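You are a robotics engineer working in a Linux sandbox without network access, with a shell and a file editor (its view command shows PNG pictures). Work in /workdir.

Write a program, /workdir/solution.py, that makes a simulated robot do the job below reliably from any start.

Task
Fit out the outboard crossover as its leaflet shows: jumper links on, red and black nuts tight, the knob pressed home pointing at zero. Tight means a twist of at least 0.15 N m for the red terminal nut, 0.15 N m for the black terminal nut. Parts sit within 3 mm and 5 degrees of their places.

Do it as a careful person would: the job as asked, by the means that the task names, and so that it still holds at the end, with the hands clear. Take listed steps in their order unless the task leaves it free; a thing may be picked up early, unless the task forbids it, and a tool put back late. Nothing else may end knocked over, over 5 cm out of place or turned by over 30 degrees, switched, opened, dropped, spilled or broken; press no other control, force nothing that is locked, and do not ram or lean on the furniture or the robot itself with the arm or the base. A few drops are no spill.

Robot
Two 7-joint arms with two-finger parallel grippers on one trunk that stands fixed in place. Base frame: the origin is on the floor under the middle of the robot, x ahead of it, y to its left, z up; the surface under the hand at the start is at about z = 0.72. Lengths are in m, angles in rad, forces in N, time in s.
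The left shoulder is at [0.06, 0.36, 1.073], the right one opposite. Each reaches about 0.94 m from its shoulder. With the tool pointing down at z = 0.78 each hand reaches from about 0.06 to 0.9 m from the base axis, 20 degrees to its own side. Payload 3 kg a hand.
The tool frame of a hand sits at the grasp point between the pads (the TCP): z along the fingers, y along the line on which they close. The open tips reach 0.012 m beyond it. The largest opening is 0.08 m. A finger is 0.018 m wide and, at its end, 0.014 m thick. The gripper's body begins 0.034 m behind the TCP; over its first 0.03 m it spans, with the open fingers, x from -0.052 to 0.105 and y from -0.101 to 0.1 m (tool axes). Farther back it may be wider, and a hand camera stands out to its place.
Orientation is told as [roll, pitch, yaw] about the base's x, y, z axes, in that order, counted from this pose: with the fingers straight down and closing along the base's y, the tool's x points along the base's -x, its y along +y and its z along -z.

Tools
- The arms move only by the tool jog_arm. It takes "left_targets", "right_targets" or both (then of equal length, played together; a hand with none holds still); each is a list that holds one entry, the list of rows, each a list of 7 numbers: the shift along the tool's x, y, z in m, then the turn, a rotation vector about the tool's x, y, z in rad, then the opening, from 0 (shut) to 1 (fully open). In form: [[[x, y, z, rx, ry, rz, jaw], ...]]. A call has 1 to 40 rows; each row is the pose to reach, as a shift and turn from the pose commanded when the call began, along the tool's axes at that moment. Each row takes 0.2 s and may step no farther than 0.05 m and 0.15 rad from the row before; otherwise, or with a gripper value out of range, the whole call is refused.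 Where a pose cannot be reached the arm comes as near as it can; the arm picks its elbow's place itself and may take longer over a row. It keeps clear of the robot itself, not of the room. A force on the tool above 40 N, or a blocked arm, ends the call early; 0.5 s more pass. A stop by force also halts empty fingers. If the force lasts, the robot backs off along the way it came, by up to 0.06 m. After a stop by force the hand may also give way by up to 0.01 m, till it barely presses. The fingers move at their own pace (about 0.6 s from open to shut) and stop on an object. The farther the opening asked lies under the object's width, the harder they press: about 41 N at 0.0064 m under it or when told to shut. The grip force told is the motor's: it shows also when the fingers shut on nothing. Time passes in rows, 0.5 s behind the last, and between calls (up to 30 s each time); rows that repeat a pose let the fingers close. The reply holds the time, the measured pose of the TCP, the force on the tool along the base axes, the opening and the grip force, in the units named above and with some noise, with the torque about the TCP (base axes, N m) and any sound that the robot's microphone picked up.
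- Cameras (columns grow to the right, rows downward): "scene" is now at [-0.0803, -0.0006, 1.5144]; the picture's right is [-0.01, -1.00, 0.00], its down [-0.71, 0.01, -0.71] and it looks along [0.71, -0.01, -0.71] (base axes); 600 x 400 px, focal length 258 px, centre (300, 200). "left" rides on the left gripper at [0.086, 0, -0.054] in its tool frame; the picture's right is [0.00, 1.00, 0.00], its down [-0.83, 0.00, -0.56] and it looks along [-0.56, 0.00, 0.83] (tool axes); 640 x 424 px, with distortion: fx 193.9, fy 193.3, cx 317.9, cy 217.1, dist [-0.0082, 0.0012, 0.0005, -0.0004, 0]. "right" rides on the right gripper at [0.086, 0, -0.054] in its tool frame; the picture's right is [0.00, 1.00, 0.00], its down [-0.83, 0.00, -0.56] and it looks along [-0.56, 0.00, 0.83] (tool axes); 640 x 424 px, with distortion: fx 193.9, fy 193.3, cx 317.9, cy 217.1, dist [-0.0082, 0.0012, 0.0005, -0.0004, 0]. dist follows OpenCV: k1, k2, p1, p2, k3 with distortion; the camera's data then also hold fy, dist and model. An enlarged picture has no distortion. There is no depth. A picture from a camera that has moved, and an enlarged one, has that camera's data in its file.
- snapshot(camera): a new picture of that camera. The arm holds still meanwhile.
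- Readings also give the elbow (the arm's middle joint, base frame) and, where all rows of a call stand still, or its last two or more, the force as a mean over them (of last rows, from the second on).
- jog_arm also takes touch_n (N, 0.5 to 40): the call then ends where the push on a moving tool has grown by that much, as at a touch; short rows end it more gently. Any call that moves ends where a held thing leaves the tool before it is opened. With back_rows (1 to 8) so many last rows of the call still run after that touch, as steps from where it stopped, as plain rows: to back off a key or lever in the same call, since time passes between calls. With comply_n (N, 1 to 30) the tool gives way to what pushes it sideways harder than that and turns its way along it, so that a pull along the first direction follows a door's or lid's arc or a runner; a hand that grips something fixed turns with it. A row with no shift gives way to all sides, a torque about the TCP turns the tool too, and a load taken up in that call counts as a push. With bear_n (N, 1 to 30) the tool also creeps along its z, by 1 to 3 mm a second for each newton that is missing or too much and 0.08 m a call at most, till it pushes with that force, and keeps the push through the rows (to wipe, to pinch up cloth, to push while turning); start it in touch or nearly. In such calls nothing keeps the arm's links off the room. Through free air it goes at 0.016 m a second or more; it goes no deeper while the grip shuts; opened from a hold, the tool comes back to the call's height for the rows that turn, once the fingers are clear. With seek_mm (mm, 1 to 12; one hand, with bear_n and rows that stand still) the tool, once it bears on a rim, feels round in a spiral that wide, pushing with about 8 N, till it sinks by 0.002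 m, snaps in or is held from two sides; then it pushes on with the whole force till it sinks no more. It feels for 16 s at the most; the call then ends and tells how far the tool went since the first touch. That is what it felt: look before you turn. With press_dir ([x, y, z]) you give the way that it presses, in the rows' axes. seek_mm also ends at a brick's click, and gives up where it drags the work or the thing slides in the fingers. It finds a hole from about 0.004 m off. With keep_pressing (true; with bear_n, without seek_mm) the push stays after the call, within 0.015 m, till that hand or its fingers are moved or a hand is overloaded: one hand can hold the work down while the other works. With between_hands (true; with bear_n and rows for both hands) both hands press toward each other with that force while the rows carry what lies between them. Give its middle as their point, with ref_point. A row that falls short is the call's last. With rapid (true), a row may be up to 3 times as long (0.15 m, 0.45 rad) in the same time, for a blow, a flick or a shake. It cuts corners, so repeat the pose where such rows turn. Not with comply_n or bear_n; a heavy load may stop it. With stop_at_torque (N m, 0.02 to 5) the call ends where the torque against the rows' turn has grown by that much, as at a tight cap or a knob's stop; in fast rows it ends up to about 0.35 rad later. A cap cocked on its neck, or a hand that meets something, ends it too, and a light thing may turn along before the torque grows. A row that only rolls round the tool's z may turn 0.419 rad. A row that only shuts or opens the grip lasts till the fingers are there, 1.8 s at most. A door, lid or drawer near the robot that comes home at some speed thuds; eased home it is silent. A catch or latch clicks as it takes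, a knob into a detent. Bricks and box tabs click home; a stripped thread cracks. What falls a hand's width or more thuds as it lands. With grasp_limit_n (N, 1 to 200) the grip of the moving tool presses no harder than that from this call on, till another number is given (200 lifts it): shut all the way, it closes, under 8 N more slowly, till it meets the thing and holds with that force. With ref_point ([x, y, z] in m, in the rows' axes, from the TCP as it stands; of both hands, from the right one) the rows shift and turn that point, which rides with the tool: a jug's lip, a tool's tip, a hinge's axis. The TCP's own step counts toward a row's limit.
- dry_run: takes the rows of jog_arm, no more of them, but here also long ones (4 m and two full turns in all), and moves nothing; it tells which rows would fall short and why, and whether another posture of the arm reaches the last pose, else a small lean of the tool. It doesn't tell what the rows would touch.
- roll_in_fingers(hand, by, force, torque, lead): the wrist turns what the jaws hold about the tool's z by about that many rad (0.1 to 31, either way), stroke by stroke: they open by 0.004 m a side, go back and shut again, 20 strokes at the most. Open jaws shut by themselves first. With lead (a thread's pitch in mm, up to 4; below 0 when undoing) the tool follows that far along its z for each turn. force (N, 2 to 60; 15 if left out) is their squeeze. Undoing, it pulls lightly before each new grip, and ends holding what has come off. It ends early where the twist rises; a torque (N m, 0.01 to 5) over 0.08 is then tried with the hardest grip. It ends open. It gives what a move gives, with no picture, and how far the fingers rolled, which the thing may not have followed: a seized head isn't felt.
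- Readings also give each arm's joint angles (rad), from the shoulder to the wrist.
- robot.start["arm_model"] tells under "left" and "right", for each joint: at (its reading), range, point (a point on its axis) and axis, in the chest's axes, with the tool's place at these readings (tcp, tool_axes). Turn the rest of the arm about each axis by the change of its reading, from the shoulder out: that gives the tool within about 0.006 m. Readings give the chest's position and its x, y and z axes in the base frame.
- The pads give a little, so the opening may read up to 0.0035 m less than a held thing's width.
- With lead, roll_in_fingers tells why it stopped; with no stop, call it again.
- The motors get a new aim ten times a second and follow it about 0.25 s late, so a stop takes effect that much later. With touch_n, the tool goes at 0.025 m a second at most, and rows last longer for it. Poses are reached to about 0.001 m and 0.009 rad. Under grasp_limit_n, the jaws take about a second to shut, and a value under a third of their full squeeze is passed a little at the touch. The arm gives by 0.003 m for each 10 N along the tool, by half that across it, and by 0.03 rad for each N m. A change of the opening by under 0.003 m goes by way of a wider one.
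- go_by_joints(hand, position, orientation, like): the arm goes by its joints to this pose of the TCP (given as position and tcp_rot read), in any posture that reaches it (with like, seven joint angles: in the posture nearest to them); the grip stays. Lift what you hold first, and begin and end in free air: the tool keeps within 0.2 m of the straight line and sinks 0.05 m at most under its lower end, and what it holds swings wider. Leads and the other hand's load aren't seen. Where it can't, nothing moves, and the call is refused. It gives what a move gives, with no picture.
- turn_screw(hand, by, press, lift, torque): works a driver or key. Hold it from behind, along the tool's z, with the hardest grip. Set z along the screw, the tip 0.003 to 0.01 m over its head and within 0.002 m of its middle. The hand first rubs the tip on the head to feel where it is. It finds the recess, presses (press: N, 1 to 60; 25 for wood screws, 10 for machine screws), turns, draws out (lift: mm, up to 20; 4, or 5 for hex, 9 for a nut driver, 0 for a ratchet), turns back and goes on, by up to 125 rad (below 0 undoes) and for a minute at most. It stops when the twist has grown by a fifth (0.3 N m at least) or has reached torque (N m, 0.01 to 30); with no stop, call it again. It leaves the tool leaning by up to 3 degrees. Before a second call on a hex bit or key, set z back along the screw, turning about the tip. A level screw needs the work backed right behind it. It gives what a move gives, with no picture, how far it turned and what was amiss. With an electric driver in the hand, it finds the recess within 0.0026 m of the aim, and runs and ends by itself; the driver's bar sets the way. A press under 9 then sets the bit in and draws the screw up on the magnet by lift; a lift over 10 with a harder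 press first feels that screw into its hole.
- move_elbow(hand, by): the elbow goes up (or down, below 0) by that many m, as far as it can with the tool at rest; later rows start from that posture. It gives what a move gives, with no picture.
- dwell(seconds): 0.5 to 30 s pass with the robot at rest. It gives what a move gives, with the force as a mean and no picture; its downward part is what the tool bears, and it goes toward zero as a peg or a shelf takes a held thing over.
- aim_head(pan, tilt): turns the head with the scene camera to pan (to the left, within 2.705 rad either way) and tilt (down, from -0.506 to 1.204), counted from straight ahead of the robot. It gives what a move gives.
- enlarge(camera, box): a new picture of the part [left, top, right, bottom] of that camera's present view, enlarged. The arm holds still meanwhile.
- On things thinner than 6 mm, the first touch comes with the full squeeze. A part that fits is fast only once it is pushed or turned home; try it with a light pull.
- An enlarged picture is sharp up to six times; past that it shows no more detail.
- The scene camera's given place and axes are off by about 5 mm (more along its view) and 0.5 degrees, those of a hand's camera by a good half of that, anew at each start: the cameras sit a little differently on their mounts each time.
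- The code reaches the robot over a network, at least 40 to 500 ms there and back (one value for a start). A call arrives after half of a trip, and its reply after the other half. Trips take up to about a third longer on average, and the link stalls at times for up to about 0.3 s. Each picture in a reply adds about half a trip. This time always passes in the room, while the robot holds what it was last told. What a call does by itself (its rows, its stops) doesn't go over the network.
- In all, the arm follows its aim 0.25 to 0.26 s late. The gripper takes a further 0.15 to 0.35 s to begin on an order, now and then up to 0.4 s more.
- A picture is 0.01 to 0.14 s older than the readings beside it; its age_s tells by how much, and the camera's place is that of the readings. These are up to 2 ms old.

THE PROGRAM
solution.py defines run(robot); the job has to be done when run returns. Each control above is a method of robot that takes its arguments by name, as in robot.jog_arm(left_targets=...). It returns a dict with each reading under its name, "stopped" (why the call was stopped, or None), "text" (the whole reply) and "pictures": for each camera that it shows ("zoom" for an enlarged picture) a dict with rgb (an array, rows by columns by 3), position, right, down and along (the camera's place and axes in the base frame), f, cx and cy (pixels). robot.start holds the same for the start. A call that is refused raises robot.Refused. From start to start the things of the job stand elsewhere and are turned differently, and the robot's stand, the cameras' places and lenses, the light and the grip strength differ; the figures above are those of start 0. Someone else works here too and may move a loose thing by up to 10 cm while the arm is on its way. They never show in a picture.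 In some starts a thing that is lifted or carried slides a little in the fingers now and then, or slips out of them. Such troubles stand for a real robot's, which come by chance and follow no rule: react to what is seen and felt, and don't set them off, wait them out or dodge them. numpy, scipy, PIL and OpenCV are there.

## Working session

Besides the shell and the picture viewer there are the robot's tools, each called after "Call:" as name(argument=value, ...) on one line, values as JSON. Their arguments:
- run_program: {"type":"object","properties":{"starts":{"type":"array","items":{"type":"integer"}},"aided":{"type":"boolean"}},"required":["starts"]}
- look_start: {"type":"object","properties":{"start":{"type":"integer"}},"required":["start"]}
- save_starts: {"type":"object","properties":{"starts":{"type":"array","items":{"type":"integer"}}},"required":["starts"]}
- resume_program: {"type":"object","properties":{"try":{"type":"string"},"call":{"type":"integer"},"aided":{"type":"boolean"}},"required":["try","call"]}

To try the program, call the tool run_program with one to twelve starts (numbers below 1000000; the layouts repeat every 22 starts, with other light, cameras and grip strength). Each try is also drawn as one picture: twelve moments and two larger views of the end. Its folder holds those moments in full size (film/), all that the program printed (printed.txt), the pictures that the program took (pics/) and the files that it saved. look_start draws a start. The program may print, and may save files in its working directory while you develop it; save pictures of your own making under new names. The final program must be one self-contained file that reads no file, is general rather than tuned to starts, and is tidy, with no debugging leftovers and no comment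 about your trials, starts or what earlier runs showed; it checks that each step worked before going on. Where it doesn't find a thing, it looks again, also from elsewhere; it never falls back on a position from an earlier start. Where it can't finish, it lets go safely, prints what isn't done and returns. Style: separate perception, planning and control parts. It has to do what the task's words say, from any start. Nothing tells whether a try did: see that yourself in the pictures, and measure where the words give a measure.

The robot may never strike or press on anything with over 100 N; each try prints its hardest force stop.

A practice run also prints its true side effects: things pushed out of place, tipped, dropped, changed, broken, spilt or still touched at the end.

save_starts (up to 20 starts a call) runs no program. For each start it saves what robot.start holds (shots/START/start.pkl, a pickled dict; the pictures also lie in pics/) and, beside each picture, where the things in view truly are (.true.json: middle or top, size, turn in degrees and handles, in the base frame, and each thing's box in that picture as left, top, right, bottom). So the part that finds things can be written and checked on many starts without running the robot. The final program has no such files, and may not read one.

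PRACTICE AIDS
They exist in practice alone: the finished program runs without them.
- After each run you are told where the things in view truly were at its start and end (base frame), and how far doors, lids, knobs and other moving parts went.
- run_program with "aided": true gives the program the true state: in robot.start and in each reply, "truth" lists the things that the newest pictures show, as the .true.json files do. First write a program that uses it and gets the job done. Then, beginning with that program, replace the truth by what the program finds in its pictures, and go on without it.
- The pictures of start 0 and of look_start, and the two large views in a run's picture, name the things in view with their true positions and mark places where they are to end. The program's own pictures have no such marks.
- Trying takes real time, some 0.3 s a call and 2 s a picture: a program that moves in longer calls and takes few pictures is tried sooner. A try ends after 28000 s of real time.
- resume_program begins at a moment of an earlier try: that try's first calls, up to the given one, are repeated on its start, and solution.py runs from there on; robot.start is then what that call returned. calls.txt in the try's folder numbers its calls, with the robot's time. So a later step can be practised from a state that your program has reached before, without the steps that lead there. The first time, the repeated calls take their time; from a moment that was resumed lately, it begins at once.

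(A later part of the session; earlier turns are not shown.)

```bash
cd /workdir/dev; cat build.sh; wc -l src/*; cat src/00_head.py src/10_things.py
```

```text
#!/bin/bash
# build.sh [dev]: joins the sources; with "dev" the logging hooks are appended
cd /workdir/dev
python3 - "$@" <<'P'
import glob,sys
text='\n\n'.join(open(f).read() for f in sorted(glob.glob('src/*.py')))
open('sol.py','w').write(text)
extra=''.join('\n\n'+open(f+'.py').read() for f in sys.argv[1:] if f!='lib')
if 'lib' not in sys.argv: open('../solution.py','w').write(text+extra)
P
   64 src/00_head.py
  197 src/10_things.py
  193 src/20_vision.py
  187 src/30_survey.py
  428 src/40_plan.py
  183 src/50_control.py
  449 src/60_job.py
 1701 total
"""Fits out the outboard crossover: two jumper links, four terminal nuts and the treble knob.

The file has five parts: the things and their measures, perception (pictures to poses),
planning (poses to grasps and routes), control (the arms), and the job that ties them together.
Lengths are in metres, angles in radians, forces in newtons; a pose is a 4 x 4 matrix.
"""
from dataclasses import dataclass, field, replace
from functools import cached_property
from itertools import combinations, product

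import cv2
import numpy as np
from scipy.spatial.transform import Rotation


class Trouble(Exception):
    """A step did not go as planned; the job looks afresh and tries it again."""


def make_pose(position=(0, 0, 0), yaw=0.0, turn=None):
    """Pose at a position, turned by a rotation vector and then about the vertical."""
    pose = np.eye(4)
    pose[:2, :2] = [[np.cos(yaw), -np.sin(yaw)], [np.sin(yaw), np.cos(yaw)]]
    if turn is not None:
        pose[:3, :3] = pose[:3, :3] @ Rotation.from_rotvec(turn).as_matrix()
    pose[:3, 3] = position
    return pose


def inverse(pose):
    return np.linalg.inv(pose)


def transform(pose, points):
    return np.asarray(points) @ pose[:3, :3].T + pose[:3, 3]


def yaw_of(pose):
    return float(np.arctan2(pose[1, 0], pose[0, 0]))


def tilt_of(pose):
    return float(np.arccos(np.clip(pose[2, 2], -1, 1)))


def wrap(angle):
    return (angle + np.pi) % (2 * np.pi) - np.pi


def length(vectors):
    return np.linalg.norm(vectors, axis=-1)


def unit(vectors):
    return vectors / np.maximum(length(vectors), 1e-9)[..., None]


def heading(angle):
    return np.array([np.cos(angle), np.sin(angle)])


def grid(*axes):
    """All combinations of the values along each axis, one per row."""
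    return np.stack(np.meshgrid(*axes, indexing="ij"), -1).reshape(-1, len(axes))
# ======================================================================================
# The things and their measures
# ======================================================================================

BENCH_Z = 0.72
PLATE_Z = BENCH_Z + 0.058

# The box's frame lies in the middle of its top plate: x toward the dial, y toward the "0".
BOX_HALF = (0.100, 0.066)
PLATE_HALF = (0.095, 0.061)
RED_X, BLACK_X, POST_Y = -0.0682, -0.0061, 0.029
POST_RADIUS, POST_TOP, SHOULDER_TOP = 0.0039, 0.0207, 0.00575
SHAFT_XY, SHAFT_TOP = (0.060, -0.004), 0.0161

# A part's frame lies in the middle of its underside; a link's length and the pointer run along y.
LINK_HALF, LINK_SHEET, HAT_HALF, LINK_HEIGHT = (0.0081, 0.0382), 0.002, 0.010, 0.0155
NUT_RADIUS, NUT_HEIGHT = 0.0119, 0.020
KNOB_RADIUS, KNOB_HEIGHT = 0.014, 0.0192

# The leaflet's frame lies in the middle of its lower edge, with x pointing into the leaflet.
LEAFLET_HALF, LEAFLET_HEIGHT, LEAFLET_SLOPE = 0.212, 0.265, 1.73


class Shape:
    """Cylinders and blocks that hide what lies behind them, and the edges that show on them."""

    def __init__(self, spacing=0.0015):
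        self.spacing = spacing
        self.cylinders, self.blocks, self.outlined, self.curves = [], [], [], []

    def add_cylinder(self, x, y, bottom, top, radius, outline=None):
        """`outline` is the range of heights over which its sides show as straight edges."""
        self.cylinders.append((x, y, bottom, top, radius))
        if outline:
            self.outlined.append((x, y, *outline, radius))

    def add_block(self, corner, opposite):
        self.blocks.append((np.minimum(corner, opposite), np.maximum(corner, opposite)))

    def add_ring(self, x, y, z, radius):
        angles = np.linspace(0, 2 * np.pi, max(12, int(2 * np.pi * radius / self.spacing)), endpoint=False)
        cos, sin, zero = np.cos(angles), np.sin(angles), np.zeros_like(angles)
        self.curves.append((np.c_[x + radius * cos, y + radius * sin, z + zero], np.c_[-sin, cos, zero]))

    def add_lines(self, *corners, spacing=None):
        self.curves += [self._line(a, b, spacing) for a, b in zip(corners, corners[1:])]

    def _line(self, start, end, spacing=None):
        span = np.subtract(end, start)
        count = max(1, round(length(span) / (spacing or self.spacing)))
        return start + np.outer((np.arange(count) + 0.5) / count, span), np.tile(unit(span), (count, 1))

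    def edges(self, eye):
        """Points on the edges and the edges' directions there, as seen from `eye`."""
        curves = list(self.curves)
        for x, y, bottom, top, radius in self.outlined:
            away = eye[:2] - (x, y)
            spread = np.arccos(radius / max(length(away), 1.01 * radius))
            for angle in np.arctan2(away[1], away[0]) + np.array([-spread, spread]):
                foot = (x, y) + radius * heading(angle)
                curves.append(self._line((*foot, bottom), (*foot, top), self.spacing / 2))
        return np.vstack([c[0] for c in curves]), np.vstack([c[1] for c in curves])

    def hides(self, points, eye, skin=1e-4):
        """Which points have some of this shape between them and the eye."""
        rays = eye - points
        rays = np.where(np.abs(rays) < 1e-9, 1e-9, rays)
        hidden = np.zeros(len(points), bool)
        for low, high in self.blocks:
            a, b = (low + skin - points) / rays, (high - skin - points) / rays
            hidden |= np.maximum(np.minimum(a, b).max(1), 0) < np.minimum(np.maximum(a, b).min(1), 1)
        flat = (rays[:, :2] ** 2).sum(1)
        for x, y, bottom, top, radius in self.cylinders:
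            offset = points[:, :2] - (x, y)
            middle = -(offset * rays[:, :2]).sum(1) / flat
            half = np.sqrt(np.maximum(middle ** 2 - ((offset ** 2).sum(1) - (radius - skin) ** 2) / flat, 0))
            a, b = (bottom + skin - points[:, 2]) / rays[:, 2], (top - skin - points[:, 2]) / rays[:, 2]
            enter = np.maximum(np.maximum(middle - half, np.minimum(a, b)), 0)
            hidden |= enter < np.minimum(np.minimum(middle + half, np.maximum(a, b)), 1)
        return hidden

    @cached_property
    def hulls(self):
        """The corner points of each solid."""
        circle = heading(np.linspace(0, 2 * np.pi, 16, endpoint=False)).T
        rounds = [np.array([(*((x, y) + radius * c), z) for c in circle for z in (bottom, top)])
                  for x, y, bottom, top, radius in self.cylinders]
        return rounds + [grid(*zip(low, high)) for low, high in self.blocks]


def box_shape():
    shape = Shape(0.002)
    a, b = PLATE_HALF
    shape.add_lines((-a, -b, 0), (a, -b, 0), (a, b, 0), (-a, b, 0), (-a, -b, 0), spacing=0.003)
    shape.add_block((-BOX_HALF[0], -BOX_HALF[1], BENCH_Z - PLATE_Z), (*BOX_HALF, 0))
    for x, y in product((RED_X, BLACK_X), (-POST_Y, POST_Y)):
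        shape.add_cylinder(x, y, -0.001, 0.0044, 0.0099)
        shape.add_cylinder(x, y, 0, SHOULDER_TOP, 0.0082)
        shape.add_cylinder(x, y, 0, POST_TOP - 0.001, POST_RADIUS, outline=(0.011, POST_TOP - 0.002))
        for z, radius in ((0, 0.0099), (0.0044, 0.0099), (SHOULDER_TOP, 0.0082), (POST_TOP, 0.003)):
            shape.add_ring(x, y, z, radius)
    shape.add_cylinder(*SHAFT_XY, 0, SHAFT_TOP - 0.001, 0.003, outline=(0.006, SHAFT_TOP - 0.002))
    shape.add_ring(*SHAFT_XY, SHAFT_TOP, 0.002)
    return shape


def link_shape():
    shape = Shape()
    half, end = LINK_HALF
    inner, under = HAT_HALF - LINK_SHEET, LINK_HEIGHT - LINK_SHEET
    shape.add_block((-half, -HAT_HALF, under), (half, HAT_HALF, LINK_HEIGHT))
    for s in (-1, 1):
        shape.add_block((-half, s * inner, 0), (half, s * end, LINK_SHEET))
        shape.add_block((-half, s * inner, 0), (half, s * HAT_HALF, LINK_HEIGHT))
        shape.add_ring(0, s * POST_Y, LINK_SHEET, 0.00426)
        profile = [(0, LINK_HEIGHT), (HAT_HALF, LINK_HEIGHT), (HAT_HALF, LINK_SHEET), (end, LINK_SHEET),
                   (end, 0), (inner, 0), (inner, under), (0, under)]
        for x in (-half, half):
            shape.add_lines(*[(x, s * y, z) for y, z in profile])
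        for y, z in profile[1:-1]:
            shape.add_lines((-half, s * y, z), (half, s * y, z))
    return shape


def nut_shape():
    shape = Shape()
    shape.add_cylinder(0, 0, 0.0057, NUT_HEIGHT - 0.001, NUT_RADIUS - 0.0002)
    shape.add_cylinder(0, 0, 0.0057, NUT_HEIGHT, 0.011)
    shape.add_cylinder(0, 0, 0, 0.006, 0.0079)
    shape.outlined.append((0, 0, 0.0067, NUT_HEIGHT - 0.001, NUT_RADIUS))
    for z, radius in ((NUT_HEIGHT, 0.00433), (NUT_HEIGHT, 0.011), (0.0057, 0.0117), (0, 0.0079), (0, 0.00433)):
        shape.add_ring(0, 0, z, radius)
    return shape


def knob_shape():
    shape = Shape()
    shape.add_cylinder(0, 0, 0, KNOB_HEIGHT - 0.0012, KNOB_RADIUS, outline=(0.001, KNOB_HEIGHT - 0.002))
    shape.add_cylinder(0, 0, 0, KNOB_HEIGHT, 0.013)
    shape.add_ring(0, 0, KNOB_HEIGHT, 0.013)
    shape.add_ring(0, 0, 0, KNOB_RADIUS)
    return shape


def hand_shape(gap):
    """The fingers and the gripper's body in the tool frame, as the hand's camera sees them."""
    shape = Shape()
    for s in (-1, 1):
        shape.add_block((-0.0095, s * (gap / 2 - 0.0003), -0.006), (0.0095, s * (gap / 2 + 0.0155), 0.013))
        shape.add_block((-0.012, s * (gap / 2 + 0.003), -0.04), (0.012, s * (gap / 2 + 0.029), -0.004))
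    shape.add_block((-0.033, -0.105, -0.1), (0.033, 0.105, -0.032))
    return shape


@dataclass(frozen=True, eq=False)
class Kind:
    """A kind of loose part."""
    name: str
    shape: Shape
    colour: str
    height: float
    width: float        # between the pads
    grip_z: float       # the TCP's height over its underside
    seat_z: float       # its underside's height over the plate once it is fitted
    pin_top: float      # height of the post or shaft that it goes onto


BOX = box_shape()
LINK = Kind("jumper link", link_shape(), "brass", LINK_HEIGHT, 0.016, 0.0165, SHOULDER_TOP, POST_TOP)
RED_NUT = Kind("red nut", nut_shape(), "red", NUT_HEIGHT, 0.0233, 0.023, SHOULDER_TOP + LINK_SHEET, POST_TOP)
BLACK_NUT = replace(RED_NUT, name="black nut", colour="black")
KNOB = Kind("knob", knob_shape(), "grey", KNOB_HEIGHT, 0.0272, 0.021, 0.0037, SHAFT_TOP)
NUTS = (RED_NUT, BLACK_NUT)


@dataclass(frozen=True, eq=False)
class Site:
    """A place on the box where a part belongs."""
    name: str
    kind: Kind
    x: float
    y: float

    def pose(self, box, height=None):
        """The part's pose when seated, or with its underside at that height over the plate."""
        return box @ make_pose((self.x, self.y, self.kind.seat_z if height is None else height))


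SITES = (
    Site("the link on the red posts", LINK, RED_X, 0),
    Site("the link on the black posts", LINK, BLACK_X, 0),
    Site("the red HIGH nut", RED_NUT, RED_X, POST_Y),
    Site("the red LOW nut", RED_NUT, RED_X, -POST_Y),
    Site("the black HIGH nut", BLACK_NUT, BLACK_X, POST_Y),
    Site("the black LOW nut", BLACK_NUT, BLACK_X, -POST_Y),
    Site("the knob", KNOB, *SHAFT_XY),
)
```

```bash
cd /workdir/dev; cat src/20_vision.py src/30_survey.py
```

```text
# ======================================================================================
# Perception: pictures, and shapes fitted to their edges
# ======================================================================================

GREY_ON_BENCH = np.array([0.20, 0.135])     # log(R/G) and log(B/G) of grey, less the bench's
EDGE_WEIGHTS = np.array([0.7, 1.2, 0.9], np.float32)
EDGE_CONTRAST = 0.035
EDGE_NOISE = 0.0005
ON_A_SURFACE = (0.05, 0.05, 0, 0, 0, 0.5)   # how freely a fit may shift and turn a shape


class Picture:
    """A pinhole picture whose camera has the given pose (right, down, along) in the base frame."""

    def __init__(self, rgb, pose, focal, centre, hand=None):
        self.rgb, self.pose, self.focal, self.centre = rgb, pose, focal, np.asarray(centre) - 0.5
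        self.hand = hand
        self.size = np.array(rgb.shape[1::-1])
        logs = np.log(cv2.GaussianBlur(rgb.astype(np.float32), (0, 0), 0.8) + 10)
        self.tones = np.dstack([logs.mean(2), logs[..., 0] - logs[..., 1], logs[..., 2] - logs[..., 1]])

    @property
    def eye(self):
        return self.pose[:3, 3]

    def project(self, points):
        local = (np.asarray(points) - self.eye) @ self.pose[:3, :3]
        return self.centre + self.focal * local[..., :2] / np.maximum(local[..., 2:], 1e-3)

    def pixel_size(self, points):
        return (np.asarray(points) - self.eye) @ self.pose[:3, 2] / self.focal

    def rays(self, pixels):
        flat = (pixels - self.centre) / self.focal
        return flat @ self.pose[:3, :2].T + self.pose[:3, 2]

    def at_height(self, pixels, z):
        rays = self.rays(pixels)
        return self.eye + rays * ((z - self.eye[2]) / np.minimum(rays[..., 2:], -1e-3))

    def contains(self, pixels, border=3):
        return ((pixels >= border) & (pixels < self.size - border)).all(-1)

    def sample(self, image, pixels):
        """Values of an image of this size at rows by columns of pixel places; 0 outside it."""
        return cv2.remap(image, np.clip(pixels, -9, 9999).astype(np.float32), None, cv2.INTER_LINEAR)

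    def silhouette(self, *bodies, grow=0):
        """Mask of the pixels that the (shape, pose) bodies cover."""
        mask = np.zeros(self.rgb.shape[:2], np.uint8)
        for shape, pose in bodies:
            for hull in shape.hulls:
                corners = np.clip(self.project(transform(pose, hull)), -3e4, 3e4)
                cv2.fillConvexPoly(mask, cv2.convexHull(corners.round().astype(np.int32)), 1)
        return cv2.dilate(mask, disc(grow)) > 0

    @cached_property
    def hand_mask(self):
        return self.silhouette(*[self.hand] if self.hand else [], grow=0.05 * self.focal)

    @cached_property
    def tint(self):
        """Each pixel's colour against grey, judged by the green of the bench."""
        colour = self.tones[..., 1:]
        greenish = (colour[..., 0] < -0.11) & (colour[..., 1] < -0.05)
        if greenish.sum() < 500:
            return colour + 0.18 - GREY_ON_BENCH
        return colour - np.median(colour[greenish], 0) - GREY_ON_BENCH

    @cached_property
    def masks(self):
        strength = length(self.tint)
        hue = np.degrees(np.arctan2(self.tint[..., 1], self.tint[..., 0]))
        bench = length(self.tint + GREY_ON_BENCH) < 0.10
        return {"bench": bench,
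                "plain": (strength < 0.13) & ~bench,
                "brass": (strength > 0.16) & (hue > -112) & (hue < -48),
                "red": (strength > 0.35) & (np.abs(hue) < 22)}


def disc(radius):
    side = 2 * int(round(radius)) + 1
    return cv2.getStructuringElement(cv2.MORPH_ELLIPSE, (side, side))


def visible_edges(picture, shape, pose, others):
    """The edge points in view: their places, directions, pixels and normals in the picture."""
    points, tangents = shape.edges(transform(inverse(pose), picture.eye))
    points, tangents = transform(pose, points), tangents @ pose[:3, :3].T
    shown = picture.contains(picture.project(points))
    for blocker, place in [(shape, pose), *others, *([picture.hand] if picture.hand else [])]:
        into = inverse(place)
        shown &= ~blocker.hides(transform(into, points), transform(into, picture.eye))
    points, tangents = points[shown], tangents[shown]
    pixels = picture.project(points)
    along = unit(picture.project(points + 1e-4 * tangents) - pixels)
    return points, tangents, pixels, along[:, ::-1] * (-1, 1)


def contrast_across(picture, pixels, normals):
    """Strength of an edge at each of rows by columns of pixels, with one normal to a row."""
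    normals = normals[:, None]
    along = normals[..., ::-1] * (1, -1)
    step = sum(picture.sample(picture.tones, pixels + 0.7 * normals + k * along)
               - picture.sample(picture.tones, pixels - 0.7 * normals + k * along) for k in (-1.5, 0, 1.5))
    inside = picture.contains(pixels)
    return length(step * EDGE_WEIGHTS / 3) * inside


def match_edges(picture, shape, pose, others, width):
    """For each edge point in view: the plane through the eye in which the nearest real edge lies."""
    points, tangents, pixels, normals = visible_edges(picture, shape, pose, others)
    if not len(points):
        return points, points, np.zeros(0, bool)
    steps = np.linspace(-1, 1, 41)
    offsets = np.maximum(width / picture.pixel_size(points), 2.0)[:, None] * steps
    contrast = contrast_across(picture, pixels[:, None] + offsets[..., None] * normals[:, None], normals)
    peaks = np.zeros_like(contrast)
    inner = contrast[:, 1:-1]
    peaks[:, 1:-1] = inner * ((inner >= contrast[:, :-2]) & (inner >= contrast[:, 2:]) & (inner > EDGE_CONTRAST))
    rows, best = np.arange(len(points)), np.argmax(np.sqrt(peaks) * np.exp(-steps ** 2), 1)
    planes = unit(np.cross(picture.rays(pixels + offsets[rows, best, None] * normals), tangents))
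    return points, planes, peaks[rows, best] > 0


@dataclass
class Fit:
    pose: np.ndarray
    support: float      # the share of the edges in view that the pictures bear out
    count: int          # how many edge points do so


def fit_shape(pictures, shape, pose, freedom, widths, others=(), axes=np.eye(3), calibrate=False):
    """Move a shape until its edges lie on those in the pictures.

    `freedom` is the expected error of the pose's shift and turn along `axes`, and `widths` are the
    shrinking distances within which edges are sought. With `calibrate`, all pictures' cameras
    are moved too, by one shift and turn in their own axes.
    """
    spread = np.r_[freedom, np.multiply([0.004] * 3 + [0.01] * 3, calibrate)]
    total = np.zeros(12)
    for width in widths:
        slopes, misses, shown = [], [], 0
        for picture in pictures:
            points, planes, found = match_edges(picture, shape, pose, others, width)
            shown += len(points)
            points, planes, camera = points[found], planes[found], picture.pose[:3, :3]
            misses.append(((points - picture.eye) * planes).sum(1))
            slopes.append(np.c_[planes @ axes, np.cross(points - pose[:3, 3], planes) @ axes,
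                                -planes @ camera, -np.cross(points - picture.eye, planes) @ camera])
        slopes, misses = np.vstack(slopes) * spread, np.concatenate(misses)
        pixel = max(picture.pixel_size(pose[:3, 3]) for picture in pictures)
        step = np.zeros(12)
        for _ in range(6):
            weights = 1 / (1 + ((misses + slopes @ step) / max(width / 4, pixel / 2)) ** 2) / EDGE_NOISE ** 2
            step = -np.linalg.solve(slopes.T * weights @ slopes + np.eye(12), slopes.T @ (weights * misses) + total)
        total += step
        change = step * spread
        pose = make_pose(pose[:3, 3] + axes @ change[:3], turn=axes @ change[3:6]) @ make_pose(-pose[:3, 3]) @ pose
        for picture in pictures if calibrate else ():
            picture.pose = picture.pose @ make_pose(change[6:9], turn=change[9:])
    count = int((np.abs(misses + slopes @ step) < max(0.0003, 0.8 * pixel)).sum())
    return Fit(pose, count / max(shown, 1), count)


def best_shift(picture, shape, pose, shifts, others=()):
    """The pose shifted by that one of `shifts` at which its edges meet the most contrast."""
    points, _, _, normals = visible_edges(picture, shape, pose, others)
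    if not len(points):
        return pose
    contrast = contrast_across(picture, picture.project(points[:, None] + shifts), normals)
    score = np.sqrt(np.minimum(contrast, 0.25)).sum(0)
    return make_pose(shifts[np.argmax(score)]) @ pose


def level_shifts(radius, step):
    span = np.arange(-radius, radius + step / 2, step)
    return grid(span, span, [0])


def turned_to_pointer(picture, pose):
    """The knob's pose turned so that its y follows the dark pointer, or None if none shows."""
    angles = np.radians(np.arange(360))
    spokes = np.linspace(0.005, 0.0115, 14)[:, None, None] * heading(angles).T
    face = np.dstack([spokes, np.full(spokes.shape[:2], KNOB_HEIGHT)])
    light = picture.sample(picture.tones, picture.project(transform(pose, face)))[..., 0].mean(0)
    dark = (np.roll(light, 25) + np.roll(light, -25)) / 2 - light
    peak = int(np.argmax(dark))
    if dark[peak] < 0.2:
        return None
    near = np.arange(-20, 21)
    weights = np.maximum(dark[(peak + near) % 360] - dark[peak] / 2, 0)
    return pose @ make_pose(yaw=np.radians(peak + weights @ near / weights.sum() - 90))
# ======================================================================================
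# Perception: finding the box, the leaflet and the parts
# ======================================================================================

@dataclass(eq=False)
class Part:
    """A loose part as last seen."""
    kind: Kind
    pose: np.ndarray
    measured: bool = False      # from close by, since the arm last went elsewhere

    @property
    def xy(self):
        return self.pose[:2, 3]


def level_cells(middle, radius, step, z):
    """A square of points at one height, as an array of rows (x) by columns (y)."""
    span = np.arange(-radius, radius + step / 2, step)
    return grid(middle[0] + span, middle[1] + span, [z]).reshape(len(span), len(span), 3)


def match_template(layers, cells, radius, yaws, template):
    """The best score and pose for a flat template; it maps x and y to weights, one per layer."""
    step = cells[1, 0, 0] - cells[0, 0, 0]
    offsets = level_cells((0, 0), step * round(radius / step), step, 0)
    best = (-np.inf, None)
    for yaw in yaws:
        local = transform(make_pose(yaw=-yaw), offsets)
        kernels = template(local[..., 0], local[..., 1])
        score = sum(cv2.filter2D(layer, -1, kernel.astype(np.float32), borderType=cv2.BORDER_CONSTANT)
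                    for layer, kernel in zip(layers, kernels))
        place = np.unravel_index(np.argmax(score), score.shape)
        if score[place] > best[0]:
            best = (score[place], make_pose(cells[place], yaw))
    return best


def find_box(picture, middle, radius, fitted=()):
    """Search a square round `middle` for the grey plate in its brown rim; the box's pose or None."""
    def template(x, y):
        out = np.maximum(np.abs(x) - PLATE_HALF[0], np.abs(y) - PLATE_HALF[1])
        inside, border, rim = out < 0, (out < 0) & (out > -0.007), (out > 0.001) & (out < 0.007)
        return [(inside / inside.sum() + border / border.sum()) / 4 - rim / rim.sum() / 2]

    plain = np.where(picture.masks["plain"], 1, -1).astype(np.float32)
    plain[picture.hand_mask] = 0
    cells = level_cells(middle, radius + 0.12, 0.003, PLATE_Z)
    layer = picture.sample(plain, picture.project(cells))
    score, pose = match_template([layer], cells, 0.13, np.radians(np.arange(0, 180, 3)), template)
    if score < 0.35:
        return None
    fits = [fit_box([picture], pose @ make_pose(yaw=yaw), fitted, (0.005, 0.004, 0.003, 0.002)) for yaw in (0, np.pi)]
    ends = grid(np.linspace(-0.008, 0.008, 5) + RED_X, np.linspace(-0.04, 0.04, 21), [0.004])[None]
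    colourful = [-picture.sample(plain, picture.project(transform(fit.pose, ends))).mean() for fit in fits]
    best = max(zip(fits, colourful), key=lambda pair: pair[0].support + pair[1] / 4)[0]
    return best.pose if best.support > 0.3 else None


def fitted_bodies(box, fitted):
    return [(site.kind.shape, site.pose(box)) for site in fitted]


def fit_box(pictures, box, fitted, widths=(), others=(), calibrate=False):
    return fit_shape(pictures, BOX, box, ON_A_SURFACE, (*widths, 0.0015, 0.001, 0.0007, 0.0005),
                     [*fitted_bodies(box, fitted), *others], calibrate=calibrate)


def find_leaflet(picture, box):
    """The pose of the leaflet's lower edge, where white paper rises from the bench, or None."""
    def template(x, y):
        within = np.abs(y) < LEAFLET_HALF
        front, back = within & (x < -0.003) & (x > -0.015), within & (x > 0.003) & (x < 0.015)
        ends = (np.abs(y) > LEAFLET_HALF + 0.004) & (np.abs(y) < LEAFLET_HALF + 0.03) & (x > 0) & (x < 0.012)
        return 0.4 * front / front.sum() + 0.2 * ends / ends.sum(), 0.4 * back / back.sum()

    bench, light = picture.masks["bench"], picture.tones[..., 0]
    paper = (length(picture.tint) < 0.2) & (light > np.median(light[bench]) + 0.1) & ~bench
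    unseen = picture.silhouette((BOX, box), grow=3)
    cells = level_cells(box[:2, 3], 0.55, 0.004, BENCH_Z)
    layers = [picture.sample(np.where(unseen, 0.7, mask).astype(np.float32), picture.project(cells))
              for mask in (bench, paper)]
    score, pose = match_template(layers, cells, 0.25, np.radians(np.arange(-130, 130, 2)), template)
    return pose if score > 0.72 else None


def find_parts(picture, box):
    """The loose parts on the bench, roughly placed: blobs of their colour and size amid green."""
    masks, light = picture.masks, picture.tones[..., 0]
    covered = picture.silhouette((BOX, box), grow=2) | picture.hand_mask
    millimetre = 0.001 / picture.pixel_size(picture.at_height(picture.size / 2, BENCH_Z))
    parts = []
    for colour in ("brass", "red", "plain"):
        mask = cv2.morphologyEx((masks[colour] & ~covered).astype(np.uint8), cv2.MORPH_CLOSE, disc(millimetre))
        mask = cv2.morphologyEx(mask, cv2.MORPH_OPEN, disc(max(1, millimetre * (1 if colour == "brass" else 2.5))))
        count, labels, stats, _ = cv2.connectedComponentsWithStats(mask)
        for label in range(1, count):
            if not 0.00012 < stats[label, cv2.CC_STAT_AREA] * (0.001 / millimetre) ** 2 < 0.006:
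                continue
            blob = (labels == label).astype(np.uint8)
            around = (cv2.dilate(blob, disc(8 * millimetre + 2)) > cv2.dilate(blob, disc(3 * millimetre + 1))) & ~covered
            green = around & masks["bench"]
            if green.sum() < max(0.5 * around.sum(), 10):
                continue
            lighter = np.median(light[blob > 0]) - np.percentile(light[green], 60)
            kind = {"brass": LINK, "red": RED_NUT}.get(colour, KNOB if lighter > -0.15 else BLACK_NUT)
            part = part_from_blob(picture, kind, np.argwhere(blob)[:, ::-1])
            if part:
                parts.append(part)
    return parts


def part_from_blob(picture, kind, pixels):
    """An upright part where the pixels are, or None if they are not of its size."""
    points = picture.at_height(pixels, BENCH_Z + {LINK: 0.005, KNOB: 0.015}.get(kind, 0.011))[:, :2]
    middle, sides, angle = cv2.minAreaRect(points.astype(np.float32))
    narrow, long = sorted(sides)
    yaw = np.radians(angle) + (np.pi / 2 if sides[0] > sides[1] else 0)
    if kind is LINK:
        fits = 0.045 < long < 0.095 and 0.009 < narrow < 0.042
        yaw = np.arctan2(*np.linalg.eigh(np.cov(points.T))[1][::-1, 0])
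    else:
        fits = 0.016 < long < 0.052 and 0.012 < narrow < 0.036
    return Part(kind, make_pose((*middle, BENCH_Z), yaw)) if fits else None


def measure_part(picture, part, others):
    """The part as fitted to a close picture, or None if the picture does not bear it out."""
    kinds = (BLACK_NUT, KNOB) if part.kind in (BLACK_NUT, KNOB) else (part.kind,)
    fits = []
    for kind in kinds:
        pose = best_shift(picture, kind.shape, part.pose, level_shifts(0.006, 0.0005), others)
        freedom = ON_A_SURFACE if kind is LINK else (*ON_A_SURFACE[:5], 0)
        fits.append((fit_shape([picture], kind.shape, pose, freedom, (0.002, 0.0015, 0.001, 0.0007, 0.0005), others), kind))
    fit, kind = max(fits, key=lambda pair: pair[0].support)
    pose = turned_to_pointer(picture, fit.pose) if kind is KNOB else fit.pose
    return Part(kind, pose, True) if fit.support > 0.5 and pose is not None else None


def measure_held(picture, kind, tool, grip):
    """The held part's pose in the tool frame, sought near `grip`; None if it is not found there."""
    span = np.arange(-0.006, 0.0061, 0.0005)
    slides = grid(span[9:-9], [0], span) @ tool[:3, :3].T
    pose = best_shift(picture, kind.shape, tool @ grip, slides)
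    freedom = (0.002, 0.0003, 0.002, 0.004, 0.05, 0.004)
    fit = fit_shape([picture], kind.shape, pose, freedom, (0.0015, 0.001, 0.0007, 0.0005, 0.0005), axes=tool[:3, :3])
    pose = turned_to_pointer(picture, fit.pose) if kind is KNOB else fit.pose
    return inverse(tool) @ pose if fit.support > 0.4 and pose is not None else None


def measure_on_site(picture, site, box, fitted):
    """The pose, in the box's frame, of the part that is on a site at any height; None if bare."""
    kind = site.kind
    others = [(BOX, box), *fitted_bodies(box, [other for other in fitted if other is not site])]
    heights = np.arange(-0.001, kind.pin_top - kind.seat_z + 0.001, 0.0004)
    pose = best_shift(picture, kind.shape, site.pose(box), grid([0], [0], heights), others)
    freedom = (0.0003, 0.0003, 0.005, 0.05 if kind is LINK else 0.01, 0.01, 0.01)
    fit = fit_shape([picture], kind.shape, pose, freedom, (0.001, 0.0007, 0.0005, 0.0005), others, box[:3, :3])
    pose = turned_to_pointer(picture, fit.pose) if kind is KNOB else fit.pose
    return inverse(box) @ pose if fit.support > 0.5 and pose is not None else None


class BenchMap:
    """How far each point of the bench is from its edge and from things that are not the job's."""
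    STEP = 0.005

    def __init__(self, picture, box, parts):
        cells = level_cells(box[:2, 3], 0.6, self.STEP, BENCH_Z)
        pixels = picture.project(cells)
        self.corner = cells[0, 0, :2]
        green = cv2.morphologyEx(picture.sample(picture.masks["bench"].astype(np.uint8), pixels), cv2.MORPH_OPEN, disc(3))
        top = cv2.fillConvexPoly(np.zeros_like(green), cv2.convexHull(cv2.findNonZero(green)), 1)
        known = picture.silhouette((BOX, box), *[(part.kind.shape, part.pose) for part in parts], grow=12)
        strange = picture.sample((~picture.masks["bench"] & ~known).astype(np.uint8), pixels)
        clutter = cv2.morphologyEx(strange & cv2.erode(top, disc(2)), cv2.MORPH_OPEN, disc(1))
        self.to_edge = self.STEP * cv2.distanceTransform(top, cv2.DIST_L2, 5)
        self.to_clutter = self.STEP * cv2.distanceTransform(1 - clutter, cv2.DIST_L2, 5)

    def read(self, layer, points):
        index = np.clip(np.round((points[..., :2] - self.corner) / self.STEP).astype(int), 0, len(layer) - 1)
        return layer[index[..., 0], index[..., 1]]

    def room_at(self, points):
        return np.minimum(self.read(self.to_edge, points), self.read(self.to_clutter, points))

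    def cluttered(self, points):
        return self.read(self.to_clutter, points) < 0.008
```

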